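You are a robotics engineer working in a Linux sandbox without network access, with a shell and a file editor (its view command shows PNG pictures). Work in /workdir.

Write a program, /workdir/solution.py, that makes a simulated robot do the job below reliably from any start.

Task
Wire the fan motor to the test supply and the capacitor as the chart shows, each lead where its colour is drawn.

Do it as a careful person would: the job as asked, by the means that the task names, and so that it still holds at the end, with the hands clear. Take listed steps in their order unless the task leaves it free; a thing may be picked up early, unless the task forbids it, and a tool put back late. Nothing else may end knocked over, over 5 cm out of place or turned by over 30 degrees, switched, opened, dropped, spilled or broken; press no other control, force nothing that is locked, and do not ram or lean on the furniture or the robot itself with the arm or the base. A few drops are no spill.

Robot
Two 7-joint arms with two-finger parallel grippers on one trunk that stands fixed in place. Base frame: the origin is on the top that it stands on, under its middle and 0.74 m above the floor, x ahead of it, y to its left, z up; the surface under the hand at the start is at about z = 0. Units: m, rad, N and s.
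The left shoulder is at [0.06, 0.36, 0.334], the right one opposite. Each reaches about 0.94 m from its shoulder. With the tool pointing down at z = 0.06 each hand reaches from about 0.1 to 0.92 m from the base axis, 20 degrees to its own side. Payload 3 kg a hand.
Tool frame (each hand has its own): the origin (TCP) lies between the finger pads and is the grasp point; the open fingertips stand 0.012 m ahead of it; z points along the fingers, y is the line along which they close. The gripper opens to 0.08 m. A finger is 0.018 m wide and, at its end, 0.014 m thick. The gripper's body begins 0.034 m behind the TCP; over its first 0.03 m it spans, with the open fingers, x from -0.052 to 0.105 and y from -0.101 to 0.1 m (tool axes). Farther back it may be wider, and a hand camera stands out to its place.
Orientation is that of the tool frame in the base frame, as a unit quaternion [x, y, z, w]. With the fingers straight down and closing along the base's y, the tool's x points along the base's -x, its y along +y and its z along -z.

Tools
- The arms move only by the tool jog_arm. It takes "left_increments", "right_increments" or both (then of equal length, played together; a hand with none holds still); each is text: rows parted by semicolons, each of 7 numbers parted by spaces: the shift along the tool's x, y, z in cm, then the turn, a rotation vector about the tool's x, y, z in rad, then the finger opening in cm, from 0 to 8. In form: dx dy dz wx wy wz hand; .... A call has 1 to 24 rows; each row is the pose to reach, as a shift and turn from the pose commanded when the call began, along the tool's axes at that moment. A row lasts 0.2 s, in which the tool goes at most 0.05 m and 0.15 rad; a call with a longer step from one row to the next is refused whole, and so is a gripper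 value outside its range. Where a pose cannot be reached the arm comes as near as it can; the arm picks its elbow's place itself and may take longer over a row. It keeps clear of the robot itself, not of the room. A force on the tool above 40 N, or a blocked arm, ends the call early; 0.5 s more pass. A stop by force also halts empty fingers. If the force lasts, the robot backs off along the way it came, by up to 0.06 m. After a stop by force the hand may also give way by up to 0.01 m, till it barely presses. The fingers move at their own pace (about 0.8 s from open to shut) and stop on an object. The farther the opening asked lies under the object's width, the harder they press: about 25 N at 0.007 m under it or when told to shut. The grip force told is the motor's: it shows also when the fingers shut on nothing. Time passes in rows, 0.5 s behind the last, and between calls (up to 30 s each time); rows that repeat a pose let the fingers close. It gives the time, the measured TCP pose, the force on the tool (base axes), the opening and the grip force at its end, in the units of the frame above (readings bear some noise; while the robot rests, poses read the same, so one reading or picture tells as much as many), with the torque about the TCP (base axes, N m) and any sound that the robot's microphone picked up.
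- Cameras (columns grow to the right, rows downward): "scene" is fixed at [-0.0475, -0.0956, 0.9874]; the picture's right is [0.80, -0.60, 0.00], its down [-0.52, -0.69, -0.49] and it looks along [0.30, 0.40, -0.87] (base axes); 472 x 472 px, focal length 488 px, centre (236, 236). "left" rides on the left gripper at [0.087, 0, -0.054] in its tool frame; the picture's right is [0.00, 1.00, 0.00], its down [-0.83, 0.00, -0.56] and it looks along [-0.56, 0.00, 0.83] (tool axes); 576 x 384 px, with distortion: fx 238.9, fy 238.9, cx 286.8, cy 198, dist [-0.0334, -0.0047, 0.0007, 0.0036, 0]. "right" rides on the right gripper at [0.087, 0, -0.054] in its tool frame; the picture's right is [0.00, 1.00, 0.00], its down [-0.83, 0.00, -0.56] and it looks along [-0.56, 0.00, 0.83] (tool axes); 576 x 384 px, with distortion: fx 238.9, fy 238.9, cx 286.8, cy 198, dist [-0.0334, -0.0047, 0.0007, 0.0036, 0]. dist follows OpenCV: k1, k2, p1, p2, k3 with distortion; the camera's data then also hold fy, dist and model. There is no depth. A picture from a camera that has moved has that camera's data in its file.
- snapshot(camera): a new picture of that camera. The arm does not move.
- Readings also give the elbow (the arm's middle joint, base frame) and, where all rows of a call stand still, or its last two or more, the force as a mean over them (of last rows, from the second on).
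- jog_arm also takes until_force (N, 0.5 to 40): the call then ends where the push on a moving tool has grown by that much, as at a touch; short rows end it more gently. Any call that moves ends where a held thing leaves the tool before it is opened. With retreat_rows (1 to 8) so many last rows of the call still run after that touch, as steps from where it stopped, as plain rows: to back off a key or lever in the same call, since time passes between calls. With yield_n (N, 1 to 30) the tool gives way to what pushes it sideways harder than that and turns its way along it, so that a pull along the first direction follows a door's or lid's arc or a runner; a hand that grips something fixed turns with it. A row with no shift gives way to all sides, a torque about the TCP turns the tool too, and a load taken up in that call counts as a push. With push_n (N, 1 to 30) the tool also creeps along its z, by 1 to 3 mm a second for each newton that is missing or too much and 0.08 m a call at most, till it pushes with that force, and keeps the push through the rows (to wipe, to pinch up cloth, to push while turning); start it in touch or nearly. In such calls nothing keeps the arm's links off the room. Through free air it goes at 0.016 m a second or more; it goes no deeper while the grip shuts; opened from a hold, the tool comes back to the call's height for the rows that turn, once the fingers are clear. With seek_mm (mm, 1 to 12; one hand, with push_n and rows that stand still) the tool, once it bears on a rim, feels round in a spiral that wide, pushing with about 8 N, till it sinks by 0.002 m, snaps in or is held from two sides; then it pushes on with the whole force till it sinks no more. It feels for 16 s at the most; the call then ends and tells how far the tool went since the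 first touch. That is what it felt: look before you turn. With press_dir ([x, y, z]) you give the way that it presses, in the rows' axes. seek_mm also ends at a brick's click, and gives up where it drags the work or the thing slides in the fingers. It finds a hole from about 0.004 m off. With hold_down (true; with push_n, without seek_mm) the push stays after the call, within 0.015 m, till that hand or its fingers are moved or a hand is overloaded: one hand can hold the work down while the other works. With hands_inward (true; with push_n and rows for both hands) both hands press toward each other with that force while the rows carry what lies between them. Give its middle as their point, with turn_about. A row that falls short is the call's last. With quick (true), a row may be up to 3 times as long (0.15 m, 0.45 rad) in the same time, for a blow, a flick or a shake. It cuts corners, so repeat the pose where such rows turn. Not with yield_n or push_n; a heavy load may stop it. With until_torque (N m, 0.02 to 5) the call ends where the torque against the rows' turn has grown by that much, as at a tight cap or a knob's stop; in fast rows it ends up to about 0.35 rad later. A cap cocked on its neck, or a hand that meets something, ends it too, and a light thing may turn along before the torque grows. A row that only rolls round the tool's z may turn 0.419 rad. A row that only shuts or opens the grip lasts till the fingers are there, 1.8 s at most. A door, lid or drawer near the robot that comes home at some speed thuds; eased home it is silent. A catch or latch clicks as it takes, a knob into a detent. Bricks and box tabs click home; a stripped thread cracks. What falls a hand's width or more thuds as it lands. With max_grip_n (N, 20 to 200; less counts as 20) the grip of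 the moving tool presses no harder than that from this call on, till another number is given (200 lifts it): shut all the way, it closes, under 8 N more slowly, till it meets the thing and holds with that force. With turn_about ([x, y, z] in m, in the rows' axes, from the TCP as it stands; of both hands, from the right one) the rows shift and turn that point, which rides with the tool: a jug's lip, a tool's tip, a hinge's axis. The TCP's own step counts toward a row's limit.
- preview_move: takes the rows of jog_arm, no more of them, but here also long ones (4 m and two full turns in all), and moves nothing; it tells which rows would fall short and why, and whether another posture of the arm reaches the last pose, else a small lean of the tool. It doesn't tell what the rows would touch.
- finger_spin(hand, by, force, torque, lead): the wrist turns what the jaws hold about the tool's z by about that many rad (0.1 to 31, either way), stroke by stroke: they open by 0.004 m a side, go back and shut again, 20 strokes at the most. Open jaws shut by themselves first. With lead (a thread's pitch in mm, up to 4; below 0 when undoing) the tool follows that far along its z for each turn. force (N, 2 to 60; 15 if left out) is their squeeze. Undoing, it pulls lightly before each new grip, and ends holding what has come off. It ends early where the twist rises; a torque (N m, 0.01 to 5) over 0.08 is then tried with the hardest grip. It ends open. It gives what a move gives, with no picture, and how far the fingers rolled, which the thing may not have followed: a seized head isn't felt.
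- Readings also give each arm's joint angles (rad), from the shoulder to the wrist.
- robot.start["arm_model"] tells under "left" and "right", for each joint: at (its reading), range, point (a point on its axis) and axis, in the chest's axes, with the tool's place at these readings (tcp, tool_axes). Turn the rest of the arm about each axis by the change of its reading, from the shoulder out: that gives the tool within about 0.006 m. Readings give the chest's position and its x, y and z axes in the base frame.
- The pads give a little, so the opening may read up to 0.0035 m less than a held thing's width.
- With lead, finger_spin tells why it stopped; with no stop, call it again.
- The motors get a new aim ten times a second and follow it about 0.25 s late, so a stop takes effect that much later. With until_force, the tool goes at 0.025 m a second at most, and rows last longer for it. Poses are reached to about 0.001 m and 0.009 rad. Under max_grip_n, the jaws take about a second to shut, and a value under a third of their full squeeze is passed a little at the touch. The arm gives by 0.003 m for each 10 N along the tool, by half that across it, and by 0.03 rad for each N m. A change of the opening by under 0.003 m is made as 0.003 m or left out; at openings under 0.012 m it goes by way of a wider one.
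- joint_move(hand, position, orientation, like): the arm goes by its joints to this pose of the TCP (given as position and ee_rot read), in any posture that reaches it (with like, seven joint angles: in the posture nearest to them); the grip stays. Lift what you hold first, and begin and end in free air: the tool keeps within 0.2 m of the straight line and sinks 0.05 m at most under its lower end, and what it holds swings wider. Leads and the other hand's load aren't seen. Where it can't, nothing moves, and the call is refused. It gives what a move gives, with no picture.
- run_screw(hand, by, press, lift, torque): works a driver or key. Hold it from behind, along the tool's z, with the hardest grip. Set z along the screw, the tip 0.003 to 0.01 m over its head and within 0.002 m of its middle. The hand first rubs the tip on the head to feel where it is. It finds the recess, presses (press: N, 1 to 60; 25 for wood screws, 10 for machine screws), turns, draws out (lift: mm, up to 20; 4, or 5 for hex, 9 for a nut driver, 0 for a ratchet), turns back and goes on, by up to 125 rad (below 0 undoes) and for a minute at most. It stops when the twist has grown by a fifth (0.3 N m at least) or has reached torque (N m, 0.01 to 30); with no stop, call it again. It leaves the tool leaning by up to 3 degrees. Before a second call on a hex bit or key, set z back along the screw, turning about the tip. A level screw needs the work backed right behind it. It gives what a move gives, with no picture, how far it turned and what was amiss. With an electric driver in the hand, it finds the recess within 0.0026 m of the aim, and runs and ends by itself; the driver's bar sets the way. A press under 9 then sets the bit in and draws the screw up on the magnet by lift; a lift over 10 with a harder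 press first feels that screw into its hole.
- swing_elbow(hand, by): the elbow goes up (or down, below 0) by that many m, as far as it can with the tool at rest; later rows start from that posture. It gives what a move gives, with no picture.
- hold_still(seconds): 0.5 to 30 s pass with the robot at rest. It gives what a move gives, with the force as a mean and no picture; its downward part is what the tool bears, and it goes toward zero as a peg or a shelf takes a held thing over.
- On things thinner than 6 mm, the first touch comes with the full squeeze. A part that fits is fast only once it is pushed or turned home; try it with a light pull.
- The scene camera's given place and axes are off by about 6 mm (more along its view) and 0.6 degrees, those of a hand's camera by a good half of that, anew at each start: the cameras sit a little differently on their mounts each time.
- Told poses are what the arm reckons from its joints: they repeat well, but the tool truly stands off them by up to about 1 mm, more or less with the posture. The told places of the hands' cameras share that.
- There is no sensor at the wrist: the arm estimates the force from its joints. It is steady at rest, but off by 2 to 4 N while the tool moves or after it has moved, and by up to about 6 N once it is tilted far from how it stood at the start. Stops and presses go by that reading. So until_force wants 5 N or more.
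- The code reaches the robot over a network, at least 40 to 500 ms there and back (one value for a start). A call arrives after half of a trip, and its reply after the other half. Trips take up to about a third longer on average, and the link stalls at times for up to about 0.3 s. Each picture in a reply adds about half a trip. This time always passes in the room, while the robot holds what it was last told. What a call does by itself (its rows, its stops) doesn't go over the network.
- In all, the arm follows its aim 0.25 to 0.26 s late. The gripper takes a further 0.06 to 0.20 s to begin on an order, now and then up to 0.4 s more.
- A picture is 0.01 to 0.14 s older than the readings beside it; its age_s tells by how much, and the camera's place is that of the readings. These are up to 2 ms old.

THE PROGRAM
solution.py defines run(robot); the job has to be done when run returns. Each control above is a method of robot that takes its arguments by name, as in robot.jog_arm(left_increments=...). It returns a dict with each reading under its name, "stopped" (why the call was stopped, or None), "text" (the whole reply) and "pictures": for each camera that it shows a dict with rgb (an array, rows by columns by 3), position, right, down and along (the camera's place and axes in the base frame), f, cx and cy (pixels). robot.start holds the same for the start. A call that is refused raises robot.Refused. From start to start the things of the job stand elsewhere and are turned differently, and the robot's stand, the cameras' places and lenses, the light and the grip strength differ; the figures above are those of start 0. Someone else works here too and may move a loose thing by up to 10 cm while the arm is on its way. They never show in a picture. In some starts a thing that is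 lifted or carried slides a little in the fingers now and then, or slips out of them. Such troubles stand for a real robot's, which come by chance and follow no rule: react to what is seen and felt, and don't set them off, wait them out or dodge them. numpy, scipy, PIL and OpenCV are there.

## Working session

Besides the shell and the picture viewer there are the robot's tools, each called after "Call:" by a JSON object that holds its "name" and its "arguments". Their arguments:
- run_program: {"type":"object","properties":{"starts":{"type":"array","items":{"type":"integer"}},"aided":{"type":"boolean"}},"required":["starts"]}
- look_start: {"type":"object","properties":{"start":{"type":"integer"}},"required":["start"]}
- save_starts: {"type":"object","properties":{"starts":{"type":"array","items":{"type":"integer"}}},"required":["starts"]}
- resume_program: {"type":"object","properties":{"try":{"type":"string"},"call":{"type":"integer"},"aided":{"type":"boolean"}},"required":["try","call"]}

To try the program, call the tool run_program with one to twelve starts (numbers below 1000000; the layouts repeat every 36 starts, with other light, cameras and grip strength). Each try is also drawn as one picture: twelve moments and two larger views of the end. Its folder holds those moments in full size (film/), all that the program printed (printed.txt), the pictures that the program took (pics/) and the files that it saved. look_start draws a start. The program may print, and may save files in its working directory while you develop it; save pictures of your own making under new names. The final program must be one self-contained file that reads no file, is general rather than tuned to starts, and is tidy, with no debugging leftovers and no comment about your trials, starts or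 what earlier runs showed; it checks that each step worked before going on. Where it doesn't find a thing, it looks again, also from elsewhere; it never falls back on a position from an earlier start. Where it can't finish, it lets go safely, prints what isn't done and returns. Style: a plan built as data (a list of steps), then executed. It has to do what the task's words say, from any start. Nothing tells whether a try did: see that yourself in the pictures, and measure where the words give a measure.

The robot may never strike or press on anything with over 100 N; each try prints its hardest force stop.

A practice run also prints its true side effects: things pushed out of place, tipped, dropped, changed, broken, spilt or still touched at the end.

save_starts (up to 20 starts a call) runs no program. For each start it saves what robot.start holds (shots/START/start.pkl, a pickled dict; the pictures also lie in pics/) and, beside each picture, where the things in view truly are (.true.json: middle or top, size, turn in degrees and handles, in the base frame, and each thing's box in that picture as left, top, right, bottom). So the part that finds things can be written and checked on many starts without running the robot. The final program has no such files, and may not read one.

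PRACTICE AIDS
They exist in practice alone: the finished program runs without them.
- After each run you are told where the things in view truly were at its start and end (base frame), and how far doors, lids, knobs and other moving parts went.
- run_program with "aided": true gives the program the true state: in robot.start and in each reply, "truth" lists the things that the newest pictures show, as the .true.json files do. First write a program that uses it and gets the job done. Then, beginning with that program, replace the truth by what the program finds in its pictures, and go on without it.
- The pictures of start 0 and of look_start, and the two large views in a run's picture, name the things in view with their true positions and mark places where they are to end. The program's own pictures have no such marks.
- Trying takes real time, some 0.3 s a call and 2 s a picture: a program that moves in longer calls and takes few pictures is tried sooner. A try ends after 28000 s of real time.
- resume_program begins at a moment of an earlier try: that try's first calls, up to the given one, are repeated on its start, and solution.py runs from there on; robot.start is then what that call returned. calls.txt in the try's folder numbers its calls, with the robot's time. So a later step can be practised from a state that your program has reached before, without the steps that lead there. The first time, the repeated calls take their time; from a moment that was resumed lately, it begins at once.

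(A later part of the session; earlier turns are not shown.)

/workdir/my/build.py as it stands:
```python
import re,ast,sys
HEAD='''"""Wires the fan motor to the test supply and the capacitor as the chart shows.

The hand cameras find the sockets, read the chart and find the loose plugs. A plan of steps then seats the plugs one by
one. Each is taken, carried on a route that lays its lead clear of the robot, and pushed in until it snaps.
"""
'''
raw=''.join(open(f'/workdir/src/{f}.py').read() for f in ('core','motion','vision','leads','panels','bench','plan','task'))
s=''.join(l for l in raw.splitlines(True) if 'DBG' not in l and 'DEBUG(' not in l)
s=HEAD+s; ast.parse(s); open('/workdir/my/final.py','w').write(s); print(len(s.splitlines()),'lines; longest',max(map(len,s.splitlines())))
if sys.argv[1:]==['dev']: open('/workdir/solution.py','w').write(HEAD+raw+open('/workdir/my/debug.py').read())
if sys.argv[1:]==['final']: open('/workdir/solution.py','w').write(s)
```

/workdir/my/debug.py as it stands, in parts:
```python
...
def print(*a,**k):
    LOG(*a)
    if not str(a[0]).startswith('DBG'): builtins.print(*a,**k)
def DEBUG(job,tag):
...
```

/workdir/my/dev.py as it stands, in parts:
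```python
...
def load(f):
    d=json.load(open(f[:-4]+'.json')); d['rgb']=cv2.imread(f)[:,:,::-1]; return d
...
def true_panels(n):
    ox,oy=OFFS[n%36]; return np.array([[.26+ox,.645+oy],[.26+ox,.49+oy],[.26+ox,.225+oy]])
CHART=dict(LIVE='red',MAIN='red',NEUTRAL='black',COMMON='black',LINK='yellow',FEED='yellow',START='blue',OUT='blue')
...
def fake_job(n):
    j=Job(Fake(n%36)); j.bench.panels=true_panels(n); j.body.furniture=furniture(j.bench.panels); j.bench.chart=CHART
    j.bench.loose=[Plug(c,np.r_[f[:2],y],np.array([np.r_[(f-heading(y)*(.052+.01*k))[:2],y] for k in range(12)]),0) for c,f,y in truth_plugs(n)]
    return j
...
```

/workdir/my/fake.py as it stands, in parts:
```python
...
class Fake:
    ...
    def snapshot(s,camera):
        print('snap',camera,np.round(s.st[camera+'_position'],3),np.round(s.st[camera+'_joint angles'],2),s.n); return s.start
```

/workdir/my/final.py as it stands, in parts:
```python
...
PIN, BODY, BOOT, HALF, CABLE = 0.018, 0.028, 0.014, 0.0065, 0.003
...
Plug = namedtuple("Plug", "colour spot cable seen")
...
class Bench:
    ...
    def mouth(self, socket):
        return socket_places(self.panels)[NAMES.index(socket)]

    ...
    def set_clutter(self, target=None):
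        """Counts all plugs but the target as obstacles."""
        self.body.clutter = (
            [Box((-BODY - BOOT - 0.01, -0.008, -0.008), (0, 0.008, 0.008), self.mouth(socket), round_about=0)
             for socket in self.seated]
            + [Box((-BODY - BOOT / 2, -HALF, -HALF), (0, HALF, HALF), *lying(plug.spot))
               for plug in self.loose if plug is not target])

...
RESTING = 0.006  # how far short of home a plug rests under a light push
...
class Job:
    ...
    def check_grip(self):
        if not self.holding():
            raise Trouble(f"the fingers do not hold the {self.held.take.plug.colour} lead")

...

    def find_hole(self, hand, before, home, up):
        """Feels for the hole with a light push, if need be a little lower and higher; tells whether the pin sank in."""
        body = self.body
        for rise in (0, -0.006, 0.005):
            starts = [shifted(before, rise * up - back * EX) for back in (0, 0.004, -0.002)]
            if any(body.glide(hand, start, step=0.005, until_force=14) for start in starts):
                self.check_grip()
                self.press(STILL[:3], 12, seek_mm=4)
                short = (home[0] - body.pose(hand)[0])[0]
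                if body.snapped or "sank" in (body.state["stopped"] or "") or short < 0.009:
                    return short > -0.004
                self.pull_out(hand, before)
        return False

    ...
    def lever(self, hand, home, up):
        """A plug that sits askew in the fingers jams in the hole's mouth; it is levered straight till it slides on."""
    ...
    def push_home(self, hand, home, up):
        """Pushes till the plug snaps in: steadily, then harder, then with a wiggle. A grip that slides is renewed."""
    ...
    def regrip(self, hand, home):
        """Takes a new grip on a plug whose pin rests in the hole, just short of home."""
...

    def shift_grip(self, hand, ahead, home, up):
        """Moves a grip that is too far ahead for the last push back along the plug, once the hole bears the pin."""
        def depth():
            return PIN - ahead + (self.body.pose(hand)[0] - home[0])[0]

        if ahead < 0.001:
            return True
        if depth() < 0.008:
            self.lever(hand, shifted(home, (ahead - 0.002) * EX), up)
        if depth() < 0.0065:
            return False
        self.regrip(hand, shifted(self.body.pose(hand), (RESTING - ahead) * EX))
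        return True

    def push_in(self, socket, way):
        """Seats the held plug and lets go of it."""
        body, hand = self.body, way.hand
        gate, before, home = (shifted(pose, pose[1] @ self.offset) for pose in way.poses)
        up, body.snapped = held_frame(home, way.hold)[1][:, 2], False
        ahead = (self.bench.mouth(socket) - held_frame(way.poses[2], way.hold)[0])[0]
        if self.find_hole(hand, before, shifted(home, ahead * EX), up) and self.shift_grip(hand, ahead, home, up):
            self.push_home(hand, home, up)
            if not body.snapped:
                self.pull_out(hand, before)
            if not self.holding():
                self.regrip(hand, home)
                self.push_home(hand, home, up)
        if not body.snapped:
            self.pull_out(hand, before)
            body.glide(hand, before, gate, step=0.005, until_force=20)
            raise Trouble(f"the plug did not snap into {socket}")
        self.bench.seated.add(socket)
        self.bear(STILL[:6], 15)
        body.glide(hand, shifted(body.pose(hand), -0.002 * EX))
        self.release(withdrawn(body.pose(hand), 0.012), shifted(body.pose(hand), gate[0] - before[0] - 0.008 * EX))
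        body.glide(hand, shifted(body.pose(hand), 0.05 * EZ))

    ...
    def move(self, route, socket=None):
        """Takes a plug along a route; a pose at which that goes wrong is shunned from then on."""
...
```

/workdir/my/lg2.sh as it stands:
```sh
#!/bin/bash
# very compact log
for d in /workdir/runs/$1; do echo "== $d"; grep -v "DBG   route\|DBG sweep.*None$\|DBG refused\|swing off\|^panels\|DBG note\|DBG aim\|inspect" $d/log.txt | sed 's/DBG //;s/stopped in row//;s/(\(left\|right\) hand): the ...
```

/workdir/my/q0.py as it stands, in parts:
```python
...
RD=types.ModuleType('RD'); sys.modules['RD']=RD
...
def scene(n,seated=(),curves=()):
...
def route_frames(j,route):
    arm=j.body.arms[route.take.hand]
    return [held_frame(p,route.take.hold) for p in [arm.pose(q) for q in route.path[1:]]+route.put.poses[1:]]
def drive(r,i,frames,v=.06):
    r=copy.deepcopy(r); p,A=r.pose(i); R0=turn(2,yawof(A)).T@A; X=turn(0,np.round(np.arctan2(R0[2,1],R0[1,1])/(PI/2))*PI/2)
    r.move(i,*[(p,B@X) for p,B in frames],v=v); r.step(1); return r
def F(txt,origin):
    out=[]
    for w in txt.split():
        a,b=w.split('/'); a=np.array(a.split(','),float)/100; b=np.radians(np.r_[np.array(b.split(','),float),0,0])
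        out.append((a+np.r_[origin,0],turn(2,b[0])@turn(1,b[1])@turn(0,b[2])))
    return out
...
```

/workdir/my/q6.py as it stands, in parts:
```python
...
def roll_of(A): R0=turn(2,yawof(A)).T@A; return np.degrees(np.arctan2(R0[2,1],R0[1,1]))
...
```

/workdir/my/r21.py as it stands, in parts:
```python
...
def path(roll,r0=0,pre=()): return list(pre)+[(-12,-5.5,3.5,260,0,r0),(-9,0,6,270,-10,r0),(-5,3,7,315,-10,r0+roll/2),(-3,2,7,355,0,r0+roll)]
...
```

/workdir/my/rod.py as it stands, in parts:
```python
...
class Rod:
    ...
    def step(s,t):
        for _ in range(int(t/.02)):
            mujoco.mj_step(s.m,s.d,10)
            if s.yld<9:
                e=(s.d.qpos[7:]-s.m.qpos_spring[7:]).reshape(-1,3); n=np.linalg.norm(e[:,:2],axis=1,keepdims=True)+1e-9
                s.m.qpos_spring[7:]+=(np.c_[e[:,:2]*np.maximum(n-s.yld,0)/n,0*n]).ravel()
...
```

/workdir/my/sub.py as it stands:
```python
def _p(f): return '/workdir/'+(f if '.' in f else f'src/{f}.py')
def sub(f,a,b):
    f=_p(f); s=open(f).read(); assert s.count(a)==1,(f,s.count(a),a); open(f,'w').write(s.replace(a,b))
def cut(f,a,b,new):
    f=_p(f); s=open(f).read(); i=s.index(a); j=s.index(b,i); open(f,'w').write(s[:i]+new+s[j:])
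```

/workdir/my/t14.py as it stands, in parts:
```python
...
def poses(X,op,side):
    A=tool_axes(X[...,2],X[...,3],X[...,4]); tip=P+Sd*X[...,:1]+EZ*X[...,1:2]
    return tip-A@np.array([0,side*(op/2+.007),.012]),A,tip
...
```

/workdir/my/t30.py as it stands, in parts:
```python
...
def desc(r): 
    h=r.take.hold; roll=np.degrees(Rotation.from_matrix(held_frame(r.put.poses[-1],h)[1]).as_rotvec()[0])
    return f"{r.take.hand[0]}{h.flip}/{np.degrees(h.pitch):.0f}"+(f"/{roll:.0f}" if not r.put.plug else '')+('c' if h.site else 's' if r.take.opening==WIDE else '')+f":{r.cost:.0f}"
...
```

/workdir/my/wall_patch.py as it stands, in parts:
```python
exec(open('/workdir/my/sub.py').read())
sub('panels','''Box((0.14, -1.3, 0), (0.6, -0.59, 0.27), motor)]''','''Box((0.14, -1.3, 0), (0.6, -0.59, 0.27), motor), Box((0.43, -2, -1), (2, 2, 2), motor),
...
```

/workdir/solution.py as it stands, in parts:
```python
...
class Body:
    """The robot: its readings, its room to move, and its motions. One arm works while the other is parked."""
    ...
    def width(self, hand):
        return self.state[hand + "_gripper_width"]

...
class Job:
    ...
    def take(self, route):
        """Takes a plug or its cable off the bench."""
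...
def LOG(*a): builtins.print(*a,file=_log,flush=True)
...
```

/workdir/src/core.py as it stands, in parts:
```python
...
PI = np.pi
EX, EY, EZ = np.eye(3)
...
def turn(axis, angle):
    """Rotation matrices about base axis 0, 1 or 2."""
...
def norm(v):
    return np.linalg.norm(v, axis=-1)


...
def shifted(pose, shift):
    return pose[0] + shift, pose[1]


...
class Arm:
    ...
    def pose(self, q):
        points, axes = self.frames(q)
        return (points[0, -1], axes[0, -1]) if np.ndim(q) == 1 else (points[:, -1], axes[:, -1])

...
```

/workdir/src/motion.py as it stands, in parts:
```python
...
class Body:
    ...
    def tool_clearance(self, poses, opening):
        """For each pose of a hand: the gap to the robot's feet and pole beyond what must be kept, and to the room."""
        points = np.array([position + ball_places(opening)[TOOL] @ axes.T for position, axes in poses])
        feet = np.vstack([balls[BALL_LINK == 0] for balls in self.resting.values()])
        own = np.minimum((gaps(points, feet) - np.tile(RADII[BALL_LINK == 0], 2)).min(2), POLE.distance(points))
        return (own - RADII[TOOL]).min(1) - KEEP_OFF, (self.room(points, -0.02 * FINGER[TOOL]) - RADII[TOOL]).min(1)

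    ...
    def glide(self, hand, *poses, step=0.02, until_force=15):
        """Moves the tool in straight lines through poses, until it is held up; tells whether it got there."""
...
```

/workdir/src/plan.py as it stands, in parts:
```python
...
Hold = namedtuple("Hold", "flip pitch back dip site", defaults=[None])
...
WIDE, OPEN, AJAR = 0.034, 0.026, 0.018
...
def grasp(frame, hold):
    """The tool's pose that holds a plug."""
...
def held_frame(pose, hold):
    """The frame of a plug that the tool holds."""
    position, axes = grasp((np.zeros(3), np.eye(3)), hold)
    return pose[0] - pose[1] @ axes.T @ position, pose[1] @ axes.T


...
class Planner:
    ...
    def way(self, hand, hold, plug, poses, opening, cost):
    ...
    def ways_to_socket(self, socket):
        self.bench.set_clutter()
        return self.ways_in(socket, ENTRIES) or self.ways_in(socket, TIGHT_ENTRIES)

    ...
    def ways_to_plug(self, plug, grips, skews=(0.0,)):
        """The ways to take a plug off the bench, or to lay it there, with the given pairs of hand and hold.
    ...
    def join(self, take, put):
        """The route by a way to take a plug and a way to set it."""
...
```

```bash
cd /workdir && cat > my/t86.py <<'EOF'
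exec(open('/workdir/my/t30.py').read().split("def one")[0]); P=builtins.print
for s,seated in(('START',['LINK','FEED']),('FEED',['LINK'])):
    j=fake_job(27); b=j.bench; pl=j.planner; b.seated=set(seated); b.loose=[]; b.set_clutter(); mouth=b.mouth(s)
    for ahead in (0,.003,.005,.007,.01):
        O=list(product([Hold(1,np.radians(p),bk,d) for p in range(0,15,2) for bk in(.012,.015,.018,.021,.024) for d in(0,.004)],np.radians(range(-48,49,4)))); passed=[]
        for hold,roll in O:
            home=grasp((mouth,turn(0,roll)),hold); before=shifted(home,(ahead-PIN-.004)*EX); passed+=[shifted(before,.035*EZ),before,shifted(home,.002*EX),shifted(home,max(.002,ahead-.003)*EX)]
        own,room=np.hstack([j.body.tool_clearance(passed[i:i+999],AJAR) for i in range(0,len(passed),999)]); own=own.reshape(-1,4).min(1); room=room.reshape(-1,4)
        ok=(own>.0015)&(room[:,:3].min(1)>.0005); sc=np.minimum(own,room.min(1))
        P(s,ahead,ok.sum(),' '.join('%.0f/%.0f/%.0f/d%.0f:%.1f,%.1f,%.1f'%(np.degrees(O[i][0].pitch),np.degrees(O[i][1]),O[i][0].back*1e3,O[i][0].dip*1e3,own[i]*1e3,room[i,:3].min()*1e3,room[i,3]*1e3) for i in np.argsort(-sc)[:7]))
EOF
OMP_NUM_THREADS=1 python my/t86.py; my/lg2.sh "060_start[24]*" 100 | grep "GO.*/.*/.* S \|^the\|==" | grep -v "GO black\|GO red" | sed 's/cost.*snap [0-9]*//;s/ |p15.*//' | cut -c1-400;  my/lg2.sh "060_start63" 100 | grep "GO.*/.*/.* S \|^the\|==" | grep -v "GO black\|GO red" | sed 's/cost.*snap [0-9]*//;s/ |p15.*//' | cut -c1-400
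```

```text
START 0 0 0/-16/24/d4:1.6,0.4,0.4 6/-12/15/d0:-0.1,-0.4,-0.4 4/-12/18/d0:-0.5,0.7,0.7 2/-16/21/d4:2.1,-0.6,-0.6 2/-16/24/d4:-0.4,-0.6,-0.6 0/-16/24/d0:1.9,-0.7,-0.7 2/-12/21/d0:-0.9,1.4,1.4
START 0.003 2 2/-12/21/d0:1.7,1.4,1.4 0/-12/24/d0:1.3,1.9,1.9 0/0/15/d0:0.9,2.0,2.0 4/-12/18/d0:2.1,0.7,0.7 0/-12/24/d4:0.6,1.1,1.1 0/-16/24/d4:4.1,0.4,0.4 2/-12/21/d4:1.1,0.4,0.4
START 0.005 9 0/0/15/d0:2.8,2.0,2.0 0/-12/24/d0:3.0,1.9,1.9 6/-12/18/d0:1.6,2.2,2.2 8/-12/15/d0:1.9,1.5,1.5 2/-12/21/d0:3.4,1.4,1.4 4/-12/21/d0:1.2,3.0,3.0 6/-12/18/d4:1.2,2.0,2.0
START 0.007 22 2/-12/24/d0:2.6,3.8,2.3 0/0/18/d0:1.9,3.2,3.0 4/-12/21/d0:2.9,3.0,1.7 2/-12/24/d4:1.9,3.4,1.4 10/-12/15/d0:1.2,3.5,1.5 8/-12/18/d0:1.0,2.6,2.4 0/-8/24/d0:1.5,3.0,1.0
START 0.01 51 0/0/21/d0:1.9,4.4,3.0 4/-12/24/d0:2.9,3.0,1.7 10/-12/18/d0:1.2,4.2,1.5 8/-12/21/d0:1.0,3.0,2.4 2/0/18/d0:1.0,4.6,1.3 10/-12/18/d4:1.1,2.7,0.8 8/-12/21/d4:0.8,2.3,2.0
FEED 0 0 10/48/12/d0:-2.8,-0.4,-0.4 8/48/12/d0:-1.0,-3.0,-3.0 6/48/15/d0:-2.0,-3.1,-3.1 4/48/18/d0:-3.0,-3.2,-3.2 6/44/12/d0:-1.7,-3.4,-3.4 8/48/15/d0:-3.8,-0.5,-0.5 10/48/12/d4:-3.8,-2.3,-2.3
FEED 0.003 0 10/48/12/d0:-0.1,-0.4,-0.4 8/48/15/d0:-1.0,-0.5,-0.5 8/44/12/d0:-1.4,-1.5,-1.5 6/48/18/d0:-2.0,-0.6,-0.6 8/48/15/d4:-1.6,-2.3,-2.3 10/48/12/d4:-1.2,-2.3,-2.3 12/48/12/d0:-2.5,2.3,2.3
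FEED 0.005 0 10/48/12/d0:1.6,-0.4,-0.4 8/48/15/d0:0.9,-0.5,-0.5 6/48/18/d0:-0.1,-0.6,-0.6 12/48/12/d0:-0.8,2.3,2.3 10/48/15/d0:-1.0,2.2,2.2 4/48/21/d0:-1.2,-1.1,-0.8 8/44/12/d0:0.4,-1.5,-1.5
FEED 0.007 0 12/48/12/d0:0.9,2.3,0.5 10/48/15/d0:0.7,2.2,0.5 8/48/18/d0:-0.1,2.1,0.4 8/44/15/d0:-0.5,-0.4,-0.5 6/48/21/d0:-1.1,1.5,0.2 8/48/18/d4:-0.7,0.3,-1.4 10/48/15/d4:-0.3,0.3,-1.4
FEED 0.01 5 12/48/15/d0:0.9,3.1,0.5 10/48/18/d0:0.7,3.4,0.5 8/48/21/d0:-0.1,3.6,0.4 8/44/18/d0:-0.5,-0.4,-0.5 6/48/24/d0:-1.1,1.5,0.2 14/48/12/d0:1.1,2.8,-1.3 8/48/21/d4:-0.7,0.9,-1.4
== /workdir/runs/060_start27
GO yellow(0.189,0.143,42) l1/20/-15/16 S  | grip [-0. -0.3 0.1] | before [-0.5 0. -0.3] F [-1 0 2] |p12 [-0.4 0.3 0. ] SNAP[-2 -2 1] sunk5.1 
GO yellow(0.150,0.178,-91) r1/10/44/2 S 
the right arm did not keep to its way
GO yellow(0.150,0.178,-91) r1/10/44/2 skew S 
the right arm did not keep to its way
GO yellow(0.150,0.178,-91) r1/10/44/2 S 
the right arm did not keep to its way
GO yellow(0.150,0.178,-91) r1/10/44/2 skew S  | grip [-0.7 0.8 -0.8] w 0.0118 | before [-0.1 -0.2 -1.6] w 0.0118 F [2 1 1] |p12 [3.8 0.6 0. ] [2 1 1] sunk4.2  |pR [-5.8 0.3 -0.2] [3 1 2]  |p28 [0.6 0.3 0.4] [-28 0 0]  |p28 [2.3 0.2 0.3] SNAP[-25 2 2] 
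GO blue(0.355,0.173,80) l1/8/-12/5 S  | grip [-1.7 -0.1 0.3] | before [-1.2 -0.8 0.3] F [-1 -2 1] |KNOCK 3 passed its limit at 49 N (the readings [0.1984, 0.482, 0.0514] [0.4939, -0.3597, 0.5962] |p12 [ 5.5 -0.1 0.3] [-3 -2 -1] sunk0.4 |pR [-4.9 -0.1 0.4] [ 0 -1 2]  |p28 [ 3. -0.1 0.6] SNAP[-30 3 1] 
GO blue(0.126,0.137,-95) r1/6/40/20 S  | grip [0.1 0.2 0.2] | before [-0.2 -0.1 -0.7] tilt 89 F [2 2 2] |p12 [-3.4 0.3 0.6] [2 1 3] sunk7.4  |p28 [-3.1 0.2 0.6] [-28 2 1]  |p28 [-3.1 0.2 0.6] [-28 2 1]  |pS8 [-1.8 0.2 0.3] [5 2 2] |p30 [2.9 0.2 0.2] SNAP[-30 0 0] 
== /workdir/runs/060_start29
GO yellow(0.351,0.140,69) l1/20/-15/16 S  | grip [-1.2 -0. 0.2] | before [-0.4 -0.7 -0.6] F [0 0 2] |p12 [-2.9 0.3 0.8] [0 0 2] sunk7.4  |p28 [2. 0.6 0.7] SNAP[-27 -1 0] 
GO yellow(0.150,0.184,-92) r1/10/44/2 skew S  | grip [0.1 0.2 0.1] | before [ 0.3 -0.1 -0.5] F [3 1 2] |p12 [3.9 0.6 0.6] [ 0 -2 1] sunk9.7  |pR [-6.3 0.7 0.3] [ 1 -2 0]  |p28 [0.4 0.5 0.9] SNAP[-29 -1 -1] 
GO blue(0.297,0.138,84) l1/4/-12/11 S  | grip [-0.8 0.5 1. ] | before [-1.4 0. 0.8] F [0 0 3] |p12 [ 7.8 -0.2 0.6] [-6 0 10] sunk8.1  |pR [-3.3 -0.4 -0.2] [1 0 3]  |p28 [ 0.9 -0.4 -0.6] SNAP[-29 3 2] 
GO blue(0.106,0.169,-104) r1/0/40/24 S  | grip [-0. -0.4 1. ] | before [0.4 0.5 0.8] F [ 2 -1 1] |p12 [-1.3 0.4 -1.2] [-1 -1 1] sunk4.5  |p28 [ 1.1 0.5 -0.8] SNAP[-28 0 1] 
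== /workdir/runs/060_start46
GO yellow(0.333,0.135,56) l1/20/-15/16 skew S  | grip [-2.4 -0.9 0.2] | before [-1.6 1. 0. ] F [-1 4 -1] |p12 [2.4 0.4 0.2] SNAP[-3 4 -1] sunk6.2 
the right arm found no way
GO yellow(0.151,0.183,-84) r1/10/44/2 skew S  | grip [0. 0.9 0.7] | before [-0.6 0.1 0.3] F [-1 -3 0] |p12 [ 5.1 0.4 -0.3] [-2 -1 0] sunk5.2  |pR [-4.9 0.2 -0.5] [-1 0 0]  |p28 [-1.4 0.2 0. ] [-27 -2 1]  |p28 [-1.4 0.2 0. ] [-29 -2 1]  |pS8 [2.8 0.4 0. ] SNAP[-2 -1 0]
GO blue(0.249,0.142,95) l1/6/-12/8 skew S  | grip [-4.6 -0.6 0.4] | before [-2.7 0.8 0. ] F [ 0 2 -1] |KNOCK 3 passed its limit at 50 N (the readings [0.1971, 0.4815, 0.052] [0.4936, -0.3589, 0.5956] |p12 [ 7. -0. 0.5] [-5 4 1] sunk5.4 |pR [-3.9 -0. -0.4] [-1 2 -2]  |p28 [-2.2 -0.4 -0.6] [-29 5 -1]  |p28 [-2. -0.5 -0.6] [-28 4 -1]  |pS8 [-1. -0.2 -0.6] [-2 3 0] |pR [-6.2 -0. -0.8] [ 0 3 -1]  |p30 
GO blue(0.126,0.137,-98) r1/6/40/20 S  | grip [0.3 0.4 0.8] | before [-0. 0.1 0.3] F [-2 0 -1] |p12 [1.4 0.3 0.2] SNAP[-4 0 1] sunk5.8 
== /workdir/runs/060_start63
GO yellow(0.200,0.128,38) l1/20/-15/16 skew S  | grip [-0.5 0.3 0.5] w 0.0119 | before [-0.8 -0.4 0.2] tilt 95 w 0.0119 F [1 0 2] |p12 [-6.8 -0.4 -0.9] [-2 0 1] sunk9.5  |p28 [ 1.1 -0.2 0. ] SNAP[-23 -2 4] 
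GO yellow(0.150,0.179,-92) r1/10/44/2 S 
the right arm did not keep to its way
GO yellow(0.150,0.179,-92) r1/10/44/2 skew S 
the right arm did not keep to its way
GO yellow(0.150,0.179,-92) r1/10/44/2 S 
the right arm did not keep to its way
GO yellow(0.150,0.179,-92) r1/10/44/2 skew S 
the right arm did not keep to its way
GO yellow(0.150,0.179,-92) r1/10/44/2 S 
the right arm did not keep to its way
GO yellow(0.150,0.179,-92) r1/10/44/2 skew S 
the right arm did not keep to its way
GO yellow(0.150,0.179,-92) r1/10/44/2 S  | grip [ 2.6 -0.1 0.3] w 0.0119 | before [ 1.8 -1. 1. ] tilt 87 w 0.0119 F [ 0 -1 2] |p12 [-1.4 -0.4 1. ] [-1 1 1] sunk6.5  |p14 [-1.2 -0.5 1.1] [-14 -4 4]  |p14 [3. 0.5 0.3] [-13 -8 6]  |pR [-1.1 1.7 -1.4] [-1 -2 -1]  |p28 [ 0.9 1.8 -1. ] [-28 -4 -1]  |p28 [ 3.8 2.1 -1.4] SNAP[-28 -1 -1] 
GO blue(0.354,0.174,79) l1/8/-12/5 S  | grip [-0.3 -0.2 0.6] | before [-1.3 0.7 0.1] F [0 0 2] |KNOCK 3 passed its limit at 40 N (the readings [0.1987, 0.4815, 0.051] [0.4942, -0.3593, 0.5958] |p12 [ 4.7 -0.3 0.1] [0 0 2] sunk0.1 |pR [-5.5 -0.3 0.2] [ 1 -1 2]  |p28 [ 1.8 -0.4 0.2] SNAP[-26 2 0] 
GO blue(0.087,0.177,-103) r1/0/40/24 S  | grip [1.3 0.4 0.6] | before [ 1.6 -0.6 0.2] tilt 88 F [-1 -1 2] |p12 [-6.8 -0.9 0.8] [-3 -1 0] sunk10.8  |p28 [-6.5 -0.9 0.8] [-28 -1 0]  |p28 [-6.5 -0.9 0.8] [-28 -1 0]  |pS8 [-5. -0.6 0.6] [1 0 0] |p30 [-0.2 -0.4 0.6] SNAP[-30 3 -4] 
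```

```bash
cd /workdir && cat > my/q8.py <<'EOF'
# mate roll vs last stations (free frames), START in layout 27
exec(open('/workdir/my/q6.py').read().split("def one(v)")[0])
pan=true_panels(27)
KK=KK+(dict(yld=.4),dict(tw=1.,yld=.26))
def first(kk):
    r=RD.Rod((.3,.137,1.5),1,extra=scene(27,(.245,.47)),**dict(K,**kk)); p,A=r.pose(0)
    return drive(r,0,[(p+.04*EZ,A)]+F('2,-52,42/90 1,-45,33/90 0,-42,17/70 1,-44,3/30,4,-8 0,-40,4/15,10 1,-33,10/0,20',pan[1]),.04)
def one(a):
    v,r=a; r=copy.deepcopy(r); r.move(0,*F(v+' -2.2,-6,7.5/0,0,-12 -2.2,-6,4.2/0,0,-12 0,-6,4.2/0,0,-12',pan[1]),v=.04); r.step(1); p,A=r.pose(1)
    return '%.0f,%.0f/%.0f'%(*p[:2]*100,roll_of(A))
if __name__=='__main__':
    with Pool(2) as p:
        if not os.path.exists('/workdir/my/q8.pkl'): pickle.dump(p.map(first,KK),open('/workdir/my/q8.pkl','wb'))
        R0=pickle.load(open('/workdir/my/q8.pkl','rb'))
        for v in sys.argv[1:]: P(v,'|',*p.map(one,[(v,r) for r in R0]),flush=True)
EOF
A="5,-22,11/-5,15,-8 5,-14,11/-5,14,-8"; time OMP_NUM_THREADS=1 timeout 570 python my/q8.py "$A 1,-7,10/10,12,-12" "$A 1,-7,10/10,0,-12" "$A 1,-7,10/10,12,-40" "$A 1,-7,10/10,12,15" "$A 0,0,10/0,12,-12" "$A 1,-7,10/35,12,-12" "$A 1,-7,10/-20,12,-12" "$A 1,-7,18/10,12,-12" "$A 1,-10,24/10,12,-12" "$A 1,-7,10/10,35,-12"  "$A 1,-7,10/10,-20,-12" | sed "s|$A||"
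```

```text
 1,-7,10/10,12,-12 | 17,15/-0 16,16/0 19,18/-180 22,15/180 23,16/112 23,16/90 19,18/170 11,16/90
 1,-7,10/10,0,-12 | 17,15/-0 17,16/0 18,17/-180 22,15/180 23,16/128 23,16/90 20,18/137 11,16/90
 1,-7,10/10,12,-40 | 17,15/-0 16,16/0 19,18/-180 22,15/180 23,16/107 23,16/90 18,17/90 11,16/90
 1,-7,10/10,12,15 | 17,15/-0 17,16/-0 16,16/-0 22,15/-180 22,15/180 24,16/90 21,19/180 11,16/90
 0,0,10/0,12,-12 | 18,23/-90 18,23/-180 17,24/180 20,18/180 22,18/90 22,19/90 20,20/180 16,21/-0
 1,-7,10/35,12,-12 | 17,15/-0 17,16/-0 19,17/-180 22,15/180 23,16/106 22,16/90 19,18/180 11,16/90
 1,-7,10/-20,12,-12 | 17,16/-0 16,17/-0 18,19/174 22,16/180 22,15/177 24,17/90 21,20/180 13,16/0
 1,-7,18/10,12,-12 | 20,18/-68 17,19/-10 18,21/-180 24,18/90 24,18/90 20,20/-64 21,20/180 14,19/48
 1,-10,24/10,12,-12 | 21,21/-115 17,21/-153 18,23/-180 22,19/90 22,19/90 23,19/90 21,20/90 16,23/-90
 1,-7,10/10,35,-12 | 17,15/-0 16,16/-0 20,18/-180 22,15/90 23,16/90 24,16/90 21,18/90 11,16/90
 1,-7,10/10,-20,-12 | 17,15/-0 17,16/0 18,18/-60 22,16/90 22,16/90 23,16/90 20,18/180 11,16/90
real	1m25.809s
user	2m45.653s
sys	0m0.216s
```

```bash
cd /workdir && cat > /tmp/e.py <<'EOF'
exec(open('/workdir/my/sub.py').read())
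sub('task','''    def find_hole(self, hand, before, home, up):''','''    def creep_in(self, hand, before, home):
        """Goes straight at the hole so slowly that the hand may meet the panel; tells whether the pin slid in."""
        body = self.body
        if body.glide(hand, before, step=0.005, until_force=14):
            self.check_grip()
            DEBUG(self, "before")
            body.glide(hand, shifted(home, -RESTING * EX), step=0.001, until_force=12)
            DEBUG(self, "pressC")
        return norm(home[0] - body.pose(hand)[0]) < 0.009

    def find_hole(self, hand, before, home, up):''')
sub('task','''        ahead = (self.bench.mouth(socket) - held_frame(way.poses[2], way.hold)[0])[0]
        if self.find_hole(hand, before, shifted(home, ahead * EX), up) and self.shift_grip(hand, ahead, home, up):
            self.push_home(hand, home, up)
''','''        ahead = (self.bench.mouth(socket) - held_frame(way.poses[2], way.hold)[0])[0]
        enter = partial(self.enter_by_stages, ahead) if ahead > 0.001 else self.find_hole
        if enter(hand, before, home, up):
            self.push_home(hand, home, up)
''')
cut('task','    def shift_grip(','    def push_in(','''    def enter_by_stages(self, ahead, hand, before, home, up):
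        """Sets the pin in the hole with a grip that is too far ahead for the last push, then moves the grip back.
        The hand may meet the panel on the way, so it creeps, and feels for the hole only if that fails."""
        def depth():
            return PIN + (body.pose(hand)[0] - seated[0])[0]

        body, seated = self.body, shifted(home, ahead * EX)
        if body.glide(hand, before, step=0.005, until_force=14):
            self.check_grip()
            DEBUG(self, "before")
            body.glide(hand, shifted(seated, -RESTING * EX), step=0.001, until_force=12)
            DEBUG(self, "pressC")
        if norm(seated[0] - body.pose(hand)[0]) > 0.009 and not self.find_hole(hand, before, seated, up):
            return False
        if depth() < 0.008:
            self.lever(hand, shifted(seated, -0.002 * EX), up)
        if depth() < 0.0065:
            return False
        self.regrip(hand, shifted(body.pose(hand), (RESTING - ahead) * EX))
        return True

''')
cut('task','    def creep_in(','    def find_hole(','')
EOF
python /tmp/e.py && python my/build.py dev && cat > my/t87.py <<'EOF'
exec(open('/workdir/my/t30.py').read().split("def one")[0]); P=builtins.print
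R0=ROUND_FOOT
def variant(dx,y): return tuple((s[0]+dx*k,*s[1:]) for s,k in zip(R0[:-1],(1,1,.75,.4,.4,.2,0,0)))+((.01,y,.1,10,12),)
def one(v):
    global ROUND_FOOT
    ROUND_FOOT=variant(*v); o=[]
    for s,seated,spot in(('LINK',[],(.35,.14,67)),('START',['LINK','FEED'],(.3,.137,85))):
        j=fake_job(27); b=j.bench; pl=j.planner; b.seated=set(seated); H=Plug(CHART[s],np.array(spot)*[1,1,PI/180],np.zeros((0,3)),0); b.loose=[H]; seen=set()
        for put in sorted(pl.ways_to_socket(s),key=lambda w:w.costs.min()):
            if put.hold.flip and put.hold.pitch not in seen and len(seen)<3 and put.hold.pitch<.5:
                seen.add(put.hold.pitch); b.set_clutter(H); r=pl.join(pl.ways_to_plug(H,[put[:2]])[0],put); sd=np.abs(np.diff(r.path,axis=0)).max(1)
                o.append(desc(r)+'(%.2f@%d y%.0f)'%(sd.max(),sd.argmax()-len(sd),100*max(f[0][1] for f in route_frames(j,r))))
    return f'{v}: '+' '.join(o)
if __name__=='__main__':
    with Pool(2) as p:
        for o in p.imap(one,[(0,-.07),(.04,-.07),(.04,-.03),(.08,-.03)]): P(o)
EOF
OMP_NUM_THREADS=1 python my/t87.py; ls shots | tr '\n' ' '
```

```text
1871 lines; longest 120
0 1 10 11 12 13 14 15 16 17 18 19 2 20 21 22 23 24 25 26 27 28 29 3 30 31 32 33 34 35 4 5 6 7 8 9 multiprocessing.pool.RemoteTraceback: 
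"""
Traceback (most recent call last):
  File "/workdir/my/t87.py", line 12, in one
    o.append(desc(r)+'(%.2f@%d y%.0f)'%(sd.max(),sd.argmax()-len(sd),100*max(f[0][1] for f in route_frames(j,r))))
                                                                                              ^^^^^^^^^^^^
NameError: name 'route_frames' is not defined
"""

The above exception was the direct cause of the following exception:

Traceback (most recent call last):
  File "/workdir/my/t87.py", line 16, in <module>
    for o in p.imap(one,[(0,-.07),(.04,-.07),(.04,-.03),(.08,-.03)]): P(o)
             ~~~~~~^^^^^^^^^^^^^^^^^^^^^^^^^^^^^^^^^^^^^^^^^^^^^^^^^
NameError: name 'route_frames' is not defined
```

Call:
{"name": "save_starts", "arguments": {"starts": [118,154,190,226,99,135,171,207,101,137,173,209]}}

```text
shots/118: start.pkl, pics/000_scene.true.json, pics/000_right.true.json, pics/000_left.true.json
shots/154: start.pkl, pics/000_scene.true.json, pics/000_right.true.json, pics/000_left.true.json
shots/190: start.pkl, pics/000_scene.true.json, pics/000_right.true.json, pics/000_left.true.json
shots/226: start.pkl, pics/000_scene.true.json, pics/000_right.true.json, pics/000_left.true.json
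shots/99: start.pkl, pics/000_scene.true.json, pics/000_right.true.json, pics/000_left.true.json
shots/135: start.pkl, pics/000_scene.true.json, pics/000_right.true.json, pics/000_left.true.json
shots/171: start.pkl, pics/000_scene.true.json, pics/000_right.true.json, pics/000_left.true.json
shots/207: start.pkl, pics/000_scene.true.json, pics/000_right.true.json, pics/000_left.true.json
shots/101: start.pkl, pics/000_scene.true.json, pics/000_right.true.json, pics/000_left.true.json
shots/137: start.pkl, pics/000_scene.true.json, pics/000_right.true.json, pics/000_left.true.json
shots/173: start.pkl, pics/000_scene.true.json, pics/000_right.true.json, pics/000_left.true.json
shots/209: start.pkl, pics/000_scene.true.json, pics/000_right.true.json, pics/000_left.true.json
```

```bash
cd /workdir && sed -i "1s|.*|exec(open('/workdir/my/q0.py').read())|" my/t87.py && OMP_NUM_THREADS=1 python my/t87.py; python - <<'EOF'
import pickle,json
for n in [118,154,190,226,99,135,171,207,101,137,173,209]:
    s=pickle.load(open(f'/workdir/shots/{n}/start.pkl','rb')); p=s['pictures']
    print(n,p['scene']['position'],p['scene']['f'],p['left']['position'],p['left']['f'])
print(open('/workdir/shots/118/pics/000_scene.true.json').read()[:900])
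EOF
```

```text
(0, -0.07): l1/20/-15:7(0.28@-4 y54) l1/8/-12:11(0.30@-3 y51) l1/4/-12:10(0.29@-3 y52) l1/6/-12:11(0.34@-2 y52)
(0.04, -0.07): l1/20/-15:7(0.27@-4 y54) l1/8/-12:11(0.31@-3 y51) l1/4/-12:10(0.28@-3 y52) l1/6/-12:11(0.34@-2 y52)
(0.04, -0.03): l1/20/-15:7(0.25@-5 y54) l1/8/-12:10(0.27@-5 y53) l1/4/-12:10(0.25@-1 y53) l1/6/-12:10(0.26@-1 y53)
(0.08, -0.03): l1/20/-15:7(0.25@-5 y54) l1/8/-12:10(0.27@-5 y53) l1/4/-12:10(0.25@-1 y53) l1/6/-12:10(0.26@-5 y53)
118 [-0.1154  0.0466  0.8867] 177.6 [0.3094 0.4811 0.4414] 238.9
154 [-0.0994  0.6186  1.1535] 371.2 [0.3044 0.4239 0.4674] 238.9
190 [-0.1118  0.0425  0.8865] 197.5 [0.2125 0.4622 0.412 ] 238.9
226 [-0.1466  0.9562  1.0068] 352.1 [0.326  0.4823 0.4681] 238.9
99 [-0.0825  0.7153  1.1288] 466.0 [0.2977 0.4103 0.4517] 238.9
135 [-0.1138  0.0426  0.8853] 197.3 [0.263  0.3837 0.4116] 238.9
171 [-0.1167  0.0467  0.886 ] 214.9 [-0.0166  0.7801  0.4442] 238.9
207 [-0.1232  0.0512  0.8855] 203.5 [-0.0161  0.7803  0.3737] 238.9
101 [-0.1157  0.0446  0.8854] 209.7 [-0.0159  0.7805  0.4158] 238.9
137 [-0.115   0.0428  0.8847] 221.6 [-0.0169  0.7797  0.4681] 238.9
173 [-0.1136  0.041   0.8846] 189.6 [0.3167 0.4202 0.4678] 238.9
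209 [-0.1162  0.0507  0.889 ] 186.6 [0.3126 0.4525 0.4109] 238.9
{"time_s": 0.0, "things": [{"name": "red patch lead", "centre": [0.354, 0.88, 0.003], "corners": [[0.343, 0.795, 0.007], [0.395, 0.804, 0.007], [0.365, 0.943, 0.002], [0.321, 0.935, 0.002]], "top_z": 0.007}, {"name": "red plug", "centre": [0.349, 0.766, 0.007], "size": [0.013, 0.013, 0.06], "yaw": -169.0, "tilt": 90, "foot_top_z": [0.0, 0.013]}, {"name": "yellow patch lead", "centre": [0.093, 0.113, 0.003], "corners": [[0.099, 0.049, 0.002], [0.141, 0.185, 0.007], [0.091, 0.199, 0.007], [0.056, 0.062, 0.002]], "top_z": 0.007, "box": [245, 264, 269, 294]}, {"name": "blue patch lead", "centre": [0.235, 0.015, 0.003], "corners": [[0.219, -0.046, 0.002], [0.263, -0.042, 0.002], [0.253, 0.099, 0.007], [0.202, 0.094, 0.007]], "top_z": 0.007, "box": [275, 260, 305, 287]}, {"name": "blue plug", "centre": [0.251, 0.128, 0.007], "size": [0.013, 0.013, 0.06], "yaw": 5.0, "tilt": 90, "foot_top_z": [
```

```bash
cd /workdir && cat > my/e_var.py <<'EOF'

_R0=ROUND_FOOT
def variant(dx,y): return tuple((s[0]+dx*k,*s[1:]) for s,k in zip(_R0[:-1],(1,1,.75,.4,.4,.2,0,0)))+((.01,y,.1,10,12),)
VAR={(.04,-.07):(177.6,466.0,209.7,352.1),(.04,-.03):(371.2,197.3,221.6,203.5),(.08,-.03):(197.5,214.9,189.6,186.6)}
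_run=run; _plan=make_plan
def make_plan(bench): return _plan(bench)[:5]
_JOB=[]
_init=Job.__init__
def _i(self,robot): _init(self,robot); _JOB.append(self)
Job.__init__=_i
def _trace(tag):
    job=_JOB[0]; b=job.body
    if job.held and len(job.held.put.via)>3 and b.width('left')<.02:
        c=job.held.take.plug.colour; T=b.robot.snapshot(camera='scene')['truth']; p,A=held_frame(b.pose('left'),job.held.take.hold)
        LOG('DBG trace',tag,'%.0f,%.0f,%.0f/%.0f,%.0f,%.0f'%(*p*100,*Rotation.from_matrix(A).as_euler('ZYX',degrees=True)),*['%.0f,%.0f,%.1f/%s,%s'%(*np.array(t['centre'])*100,t.get('yaw'),t.get('tilt')) for t in T if t['name']==c+' plug' and norm(np.array(t['centre'])-p)>.04])
_glide=Body.glide
def _g(self,hand,*poses,**k):
    o=_glide(self,hand,*poses,**k)
    if k.get('until_force')==18: _trace('g')
    return o
Body.glide=_g
def run(robot):
    global ROUND_FOOT
    v=next(k for k,fs in VAR.items() if any(abs(f-robot.start['pictures']['scene']['f'])<.06 for f in fs)); print('variant',v)
    ROUND_FOOT=variant(*v); _run(robot)
EOF
python my/build.py dev && cat my/e_var.py >> solution.py && sed -i 's/DBG aim\\|/DBG aim\\|DBG trace\\|/' my/lg2.sh
```

```text
1871 lines; longest 120
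```

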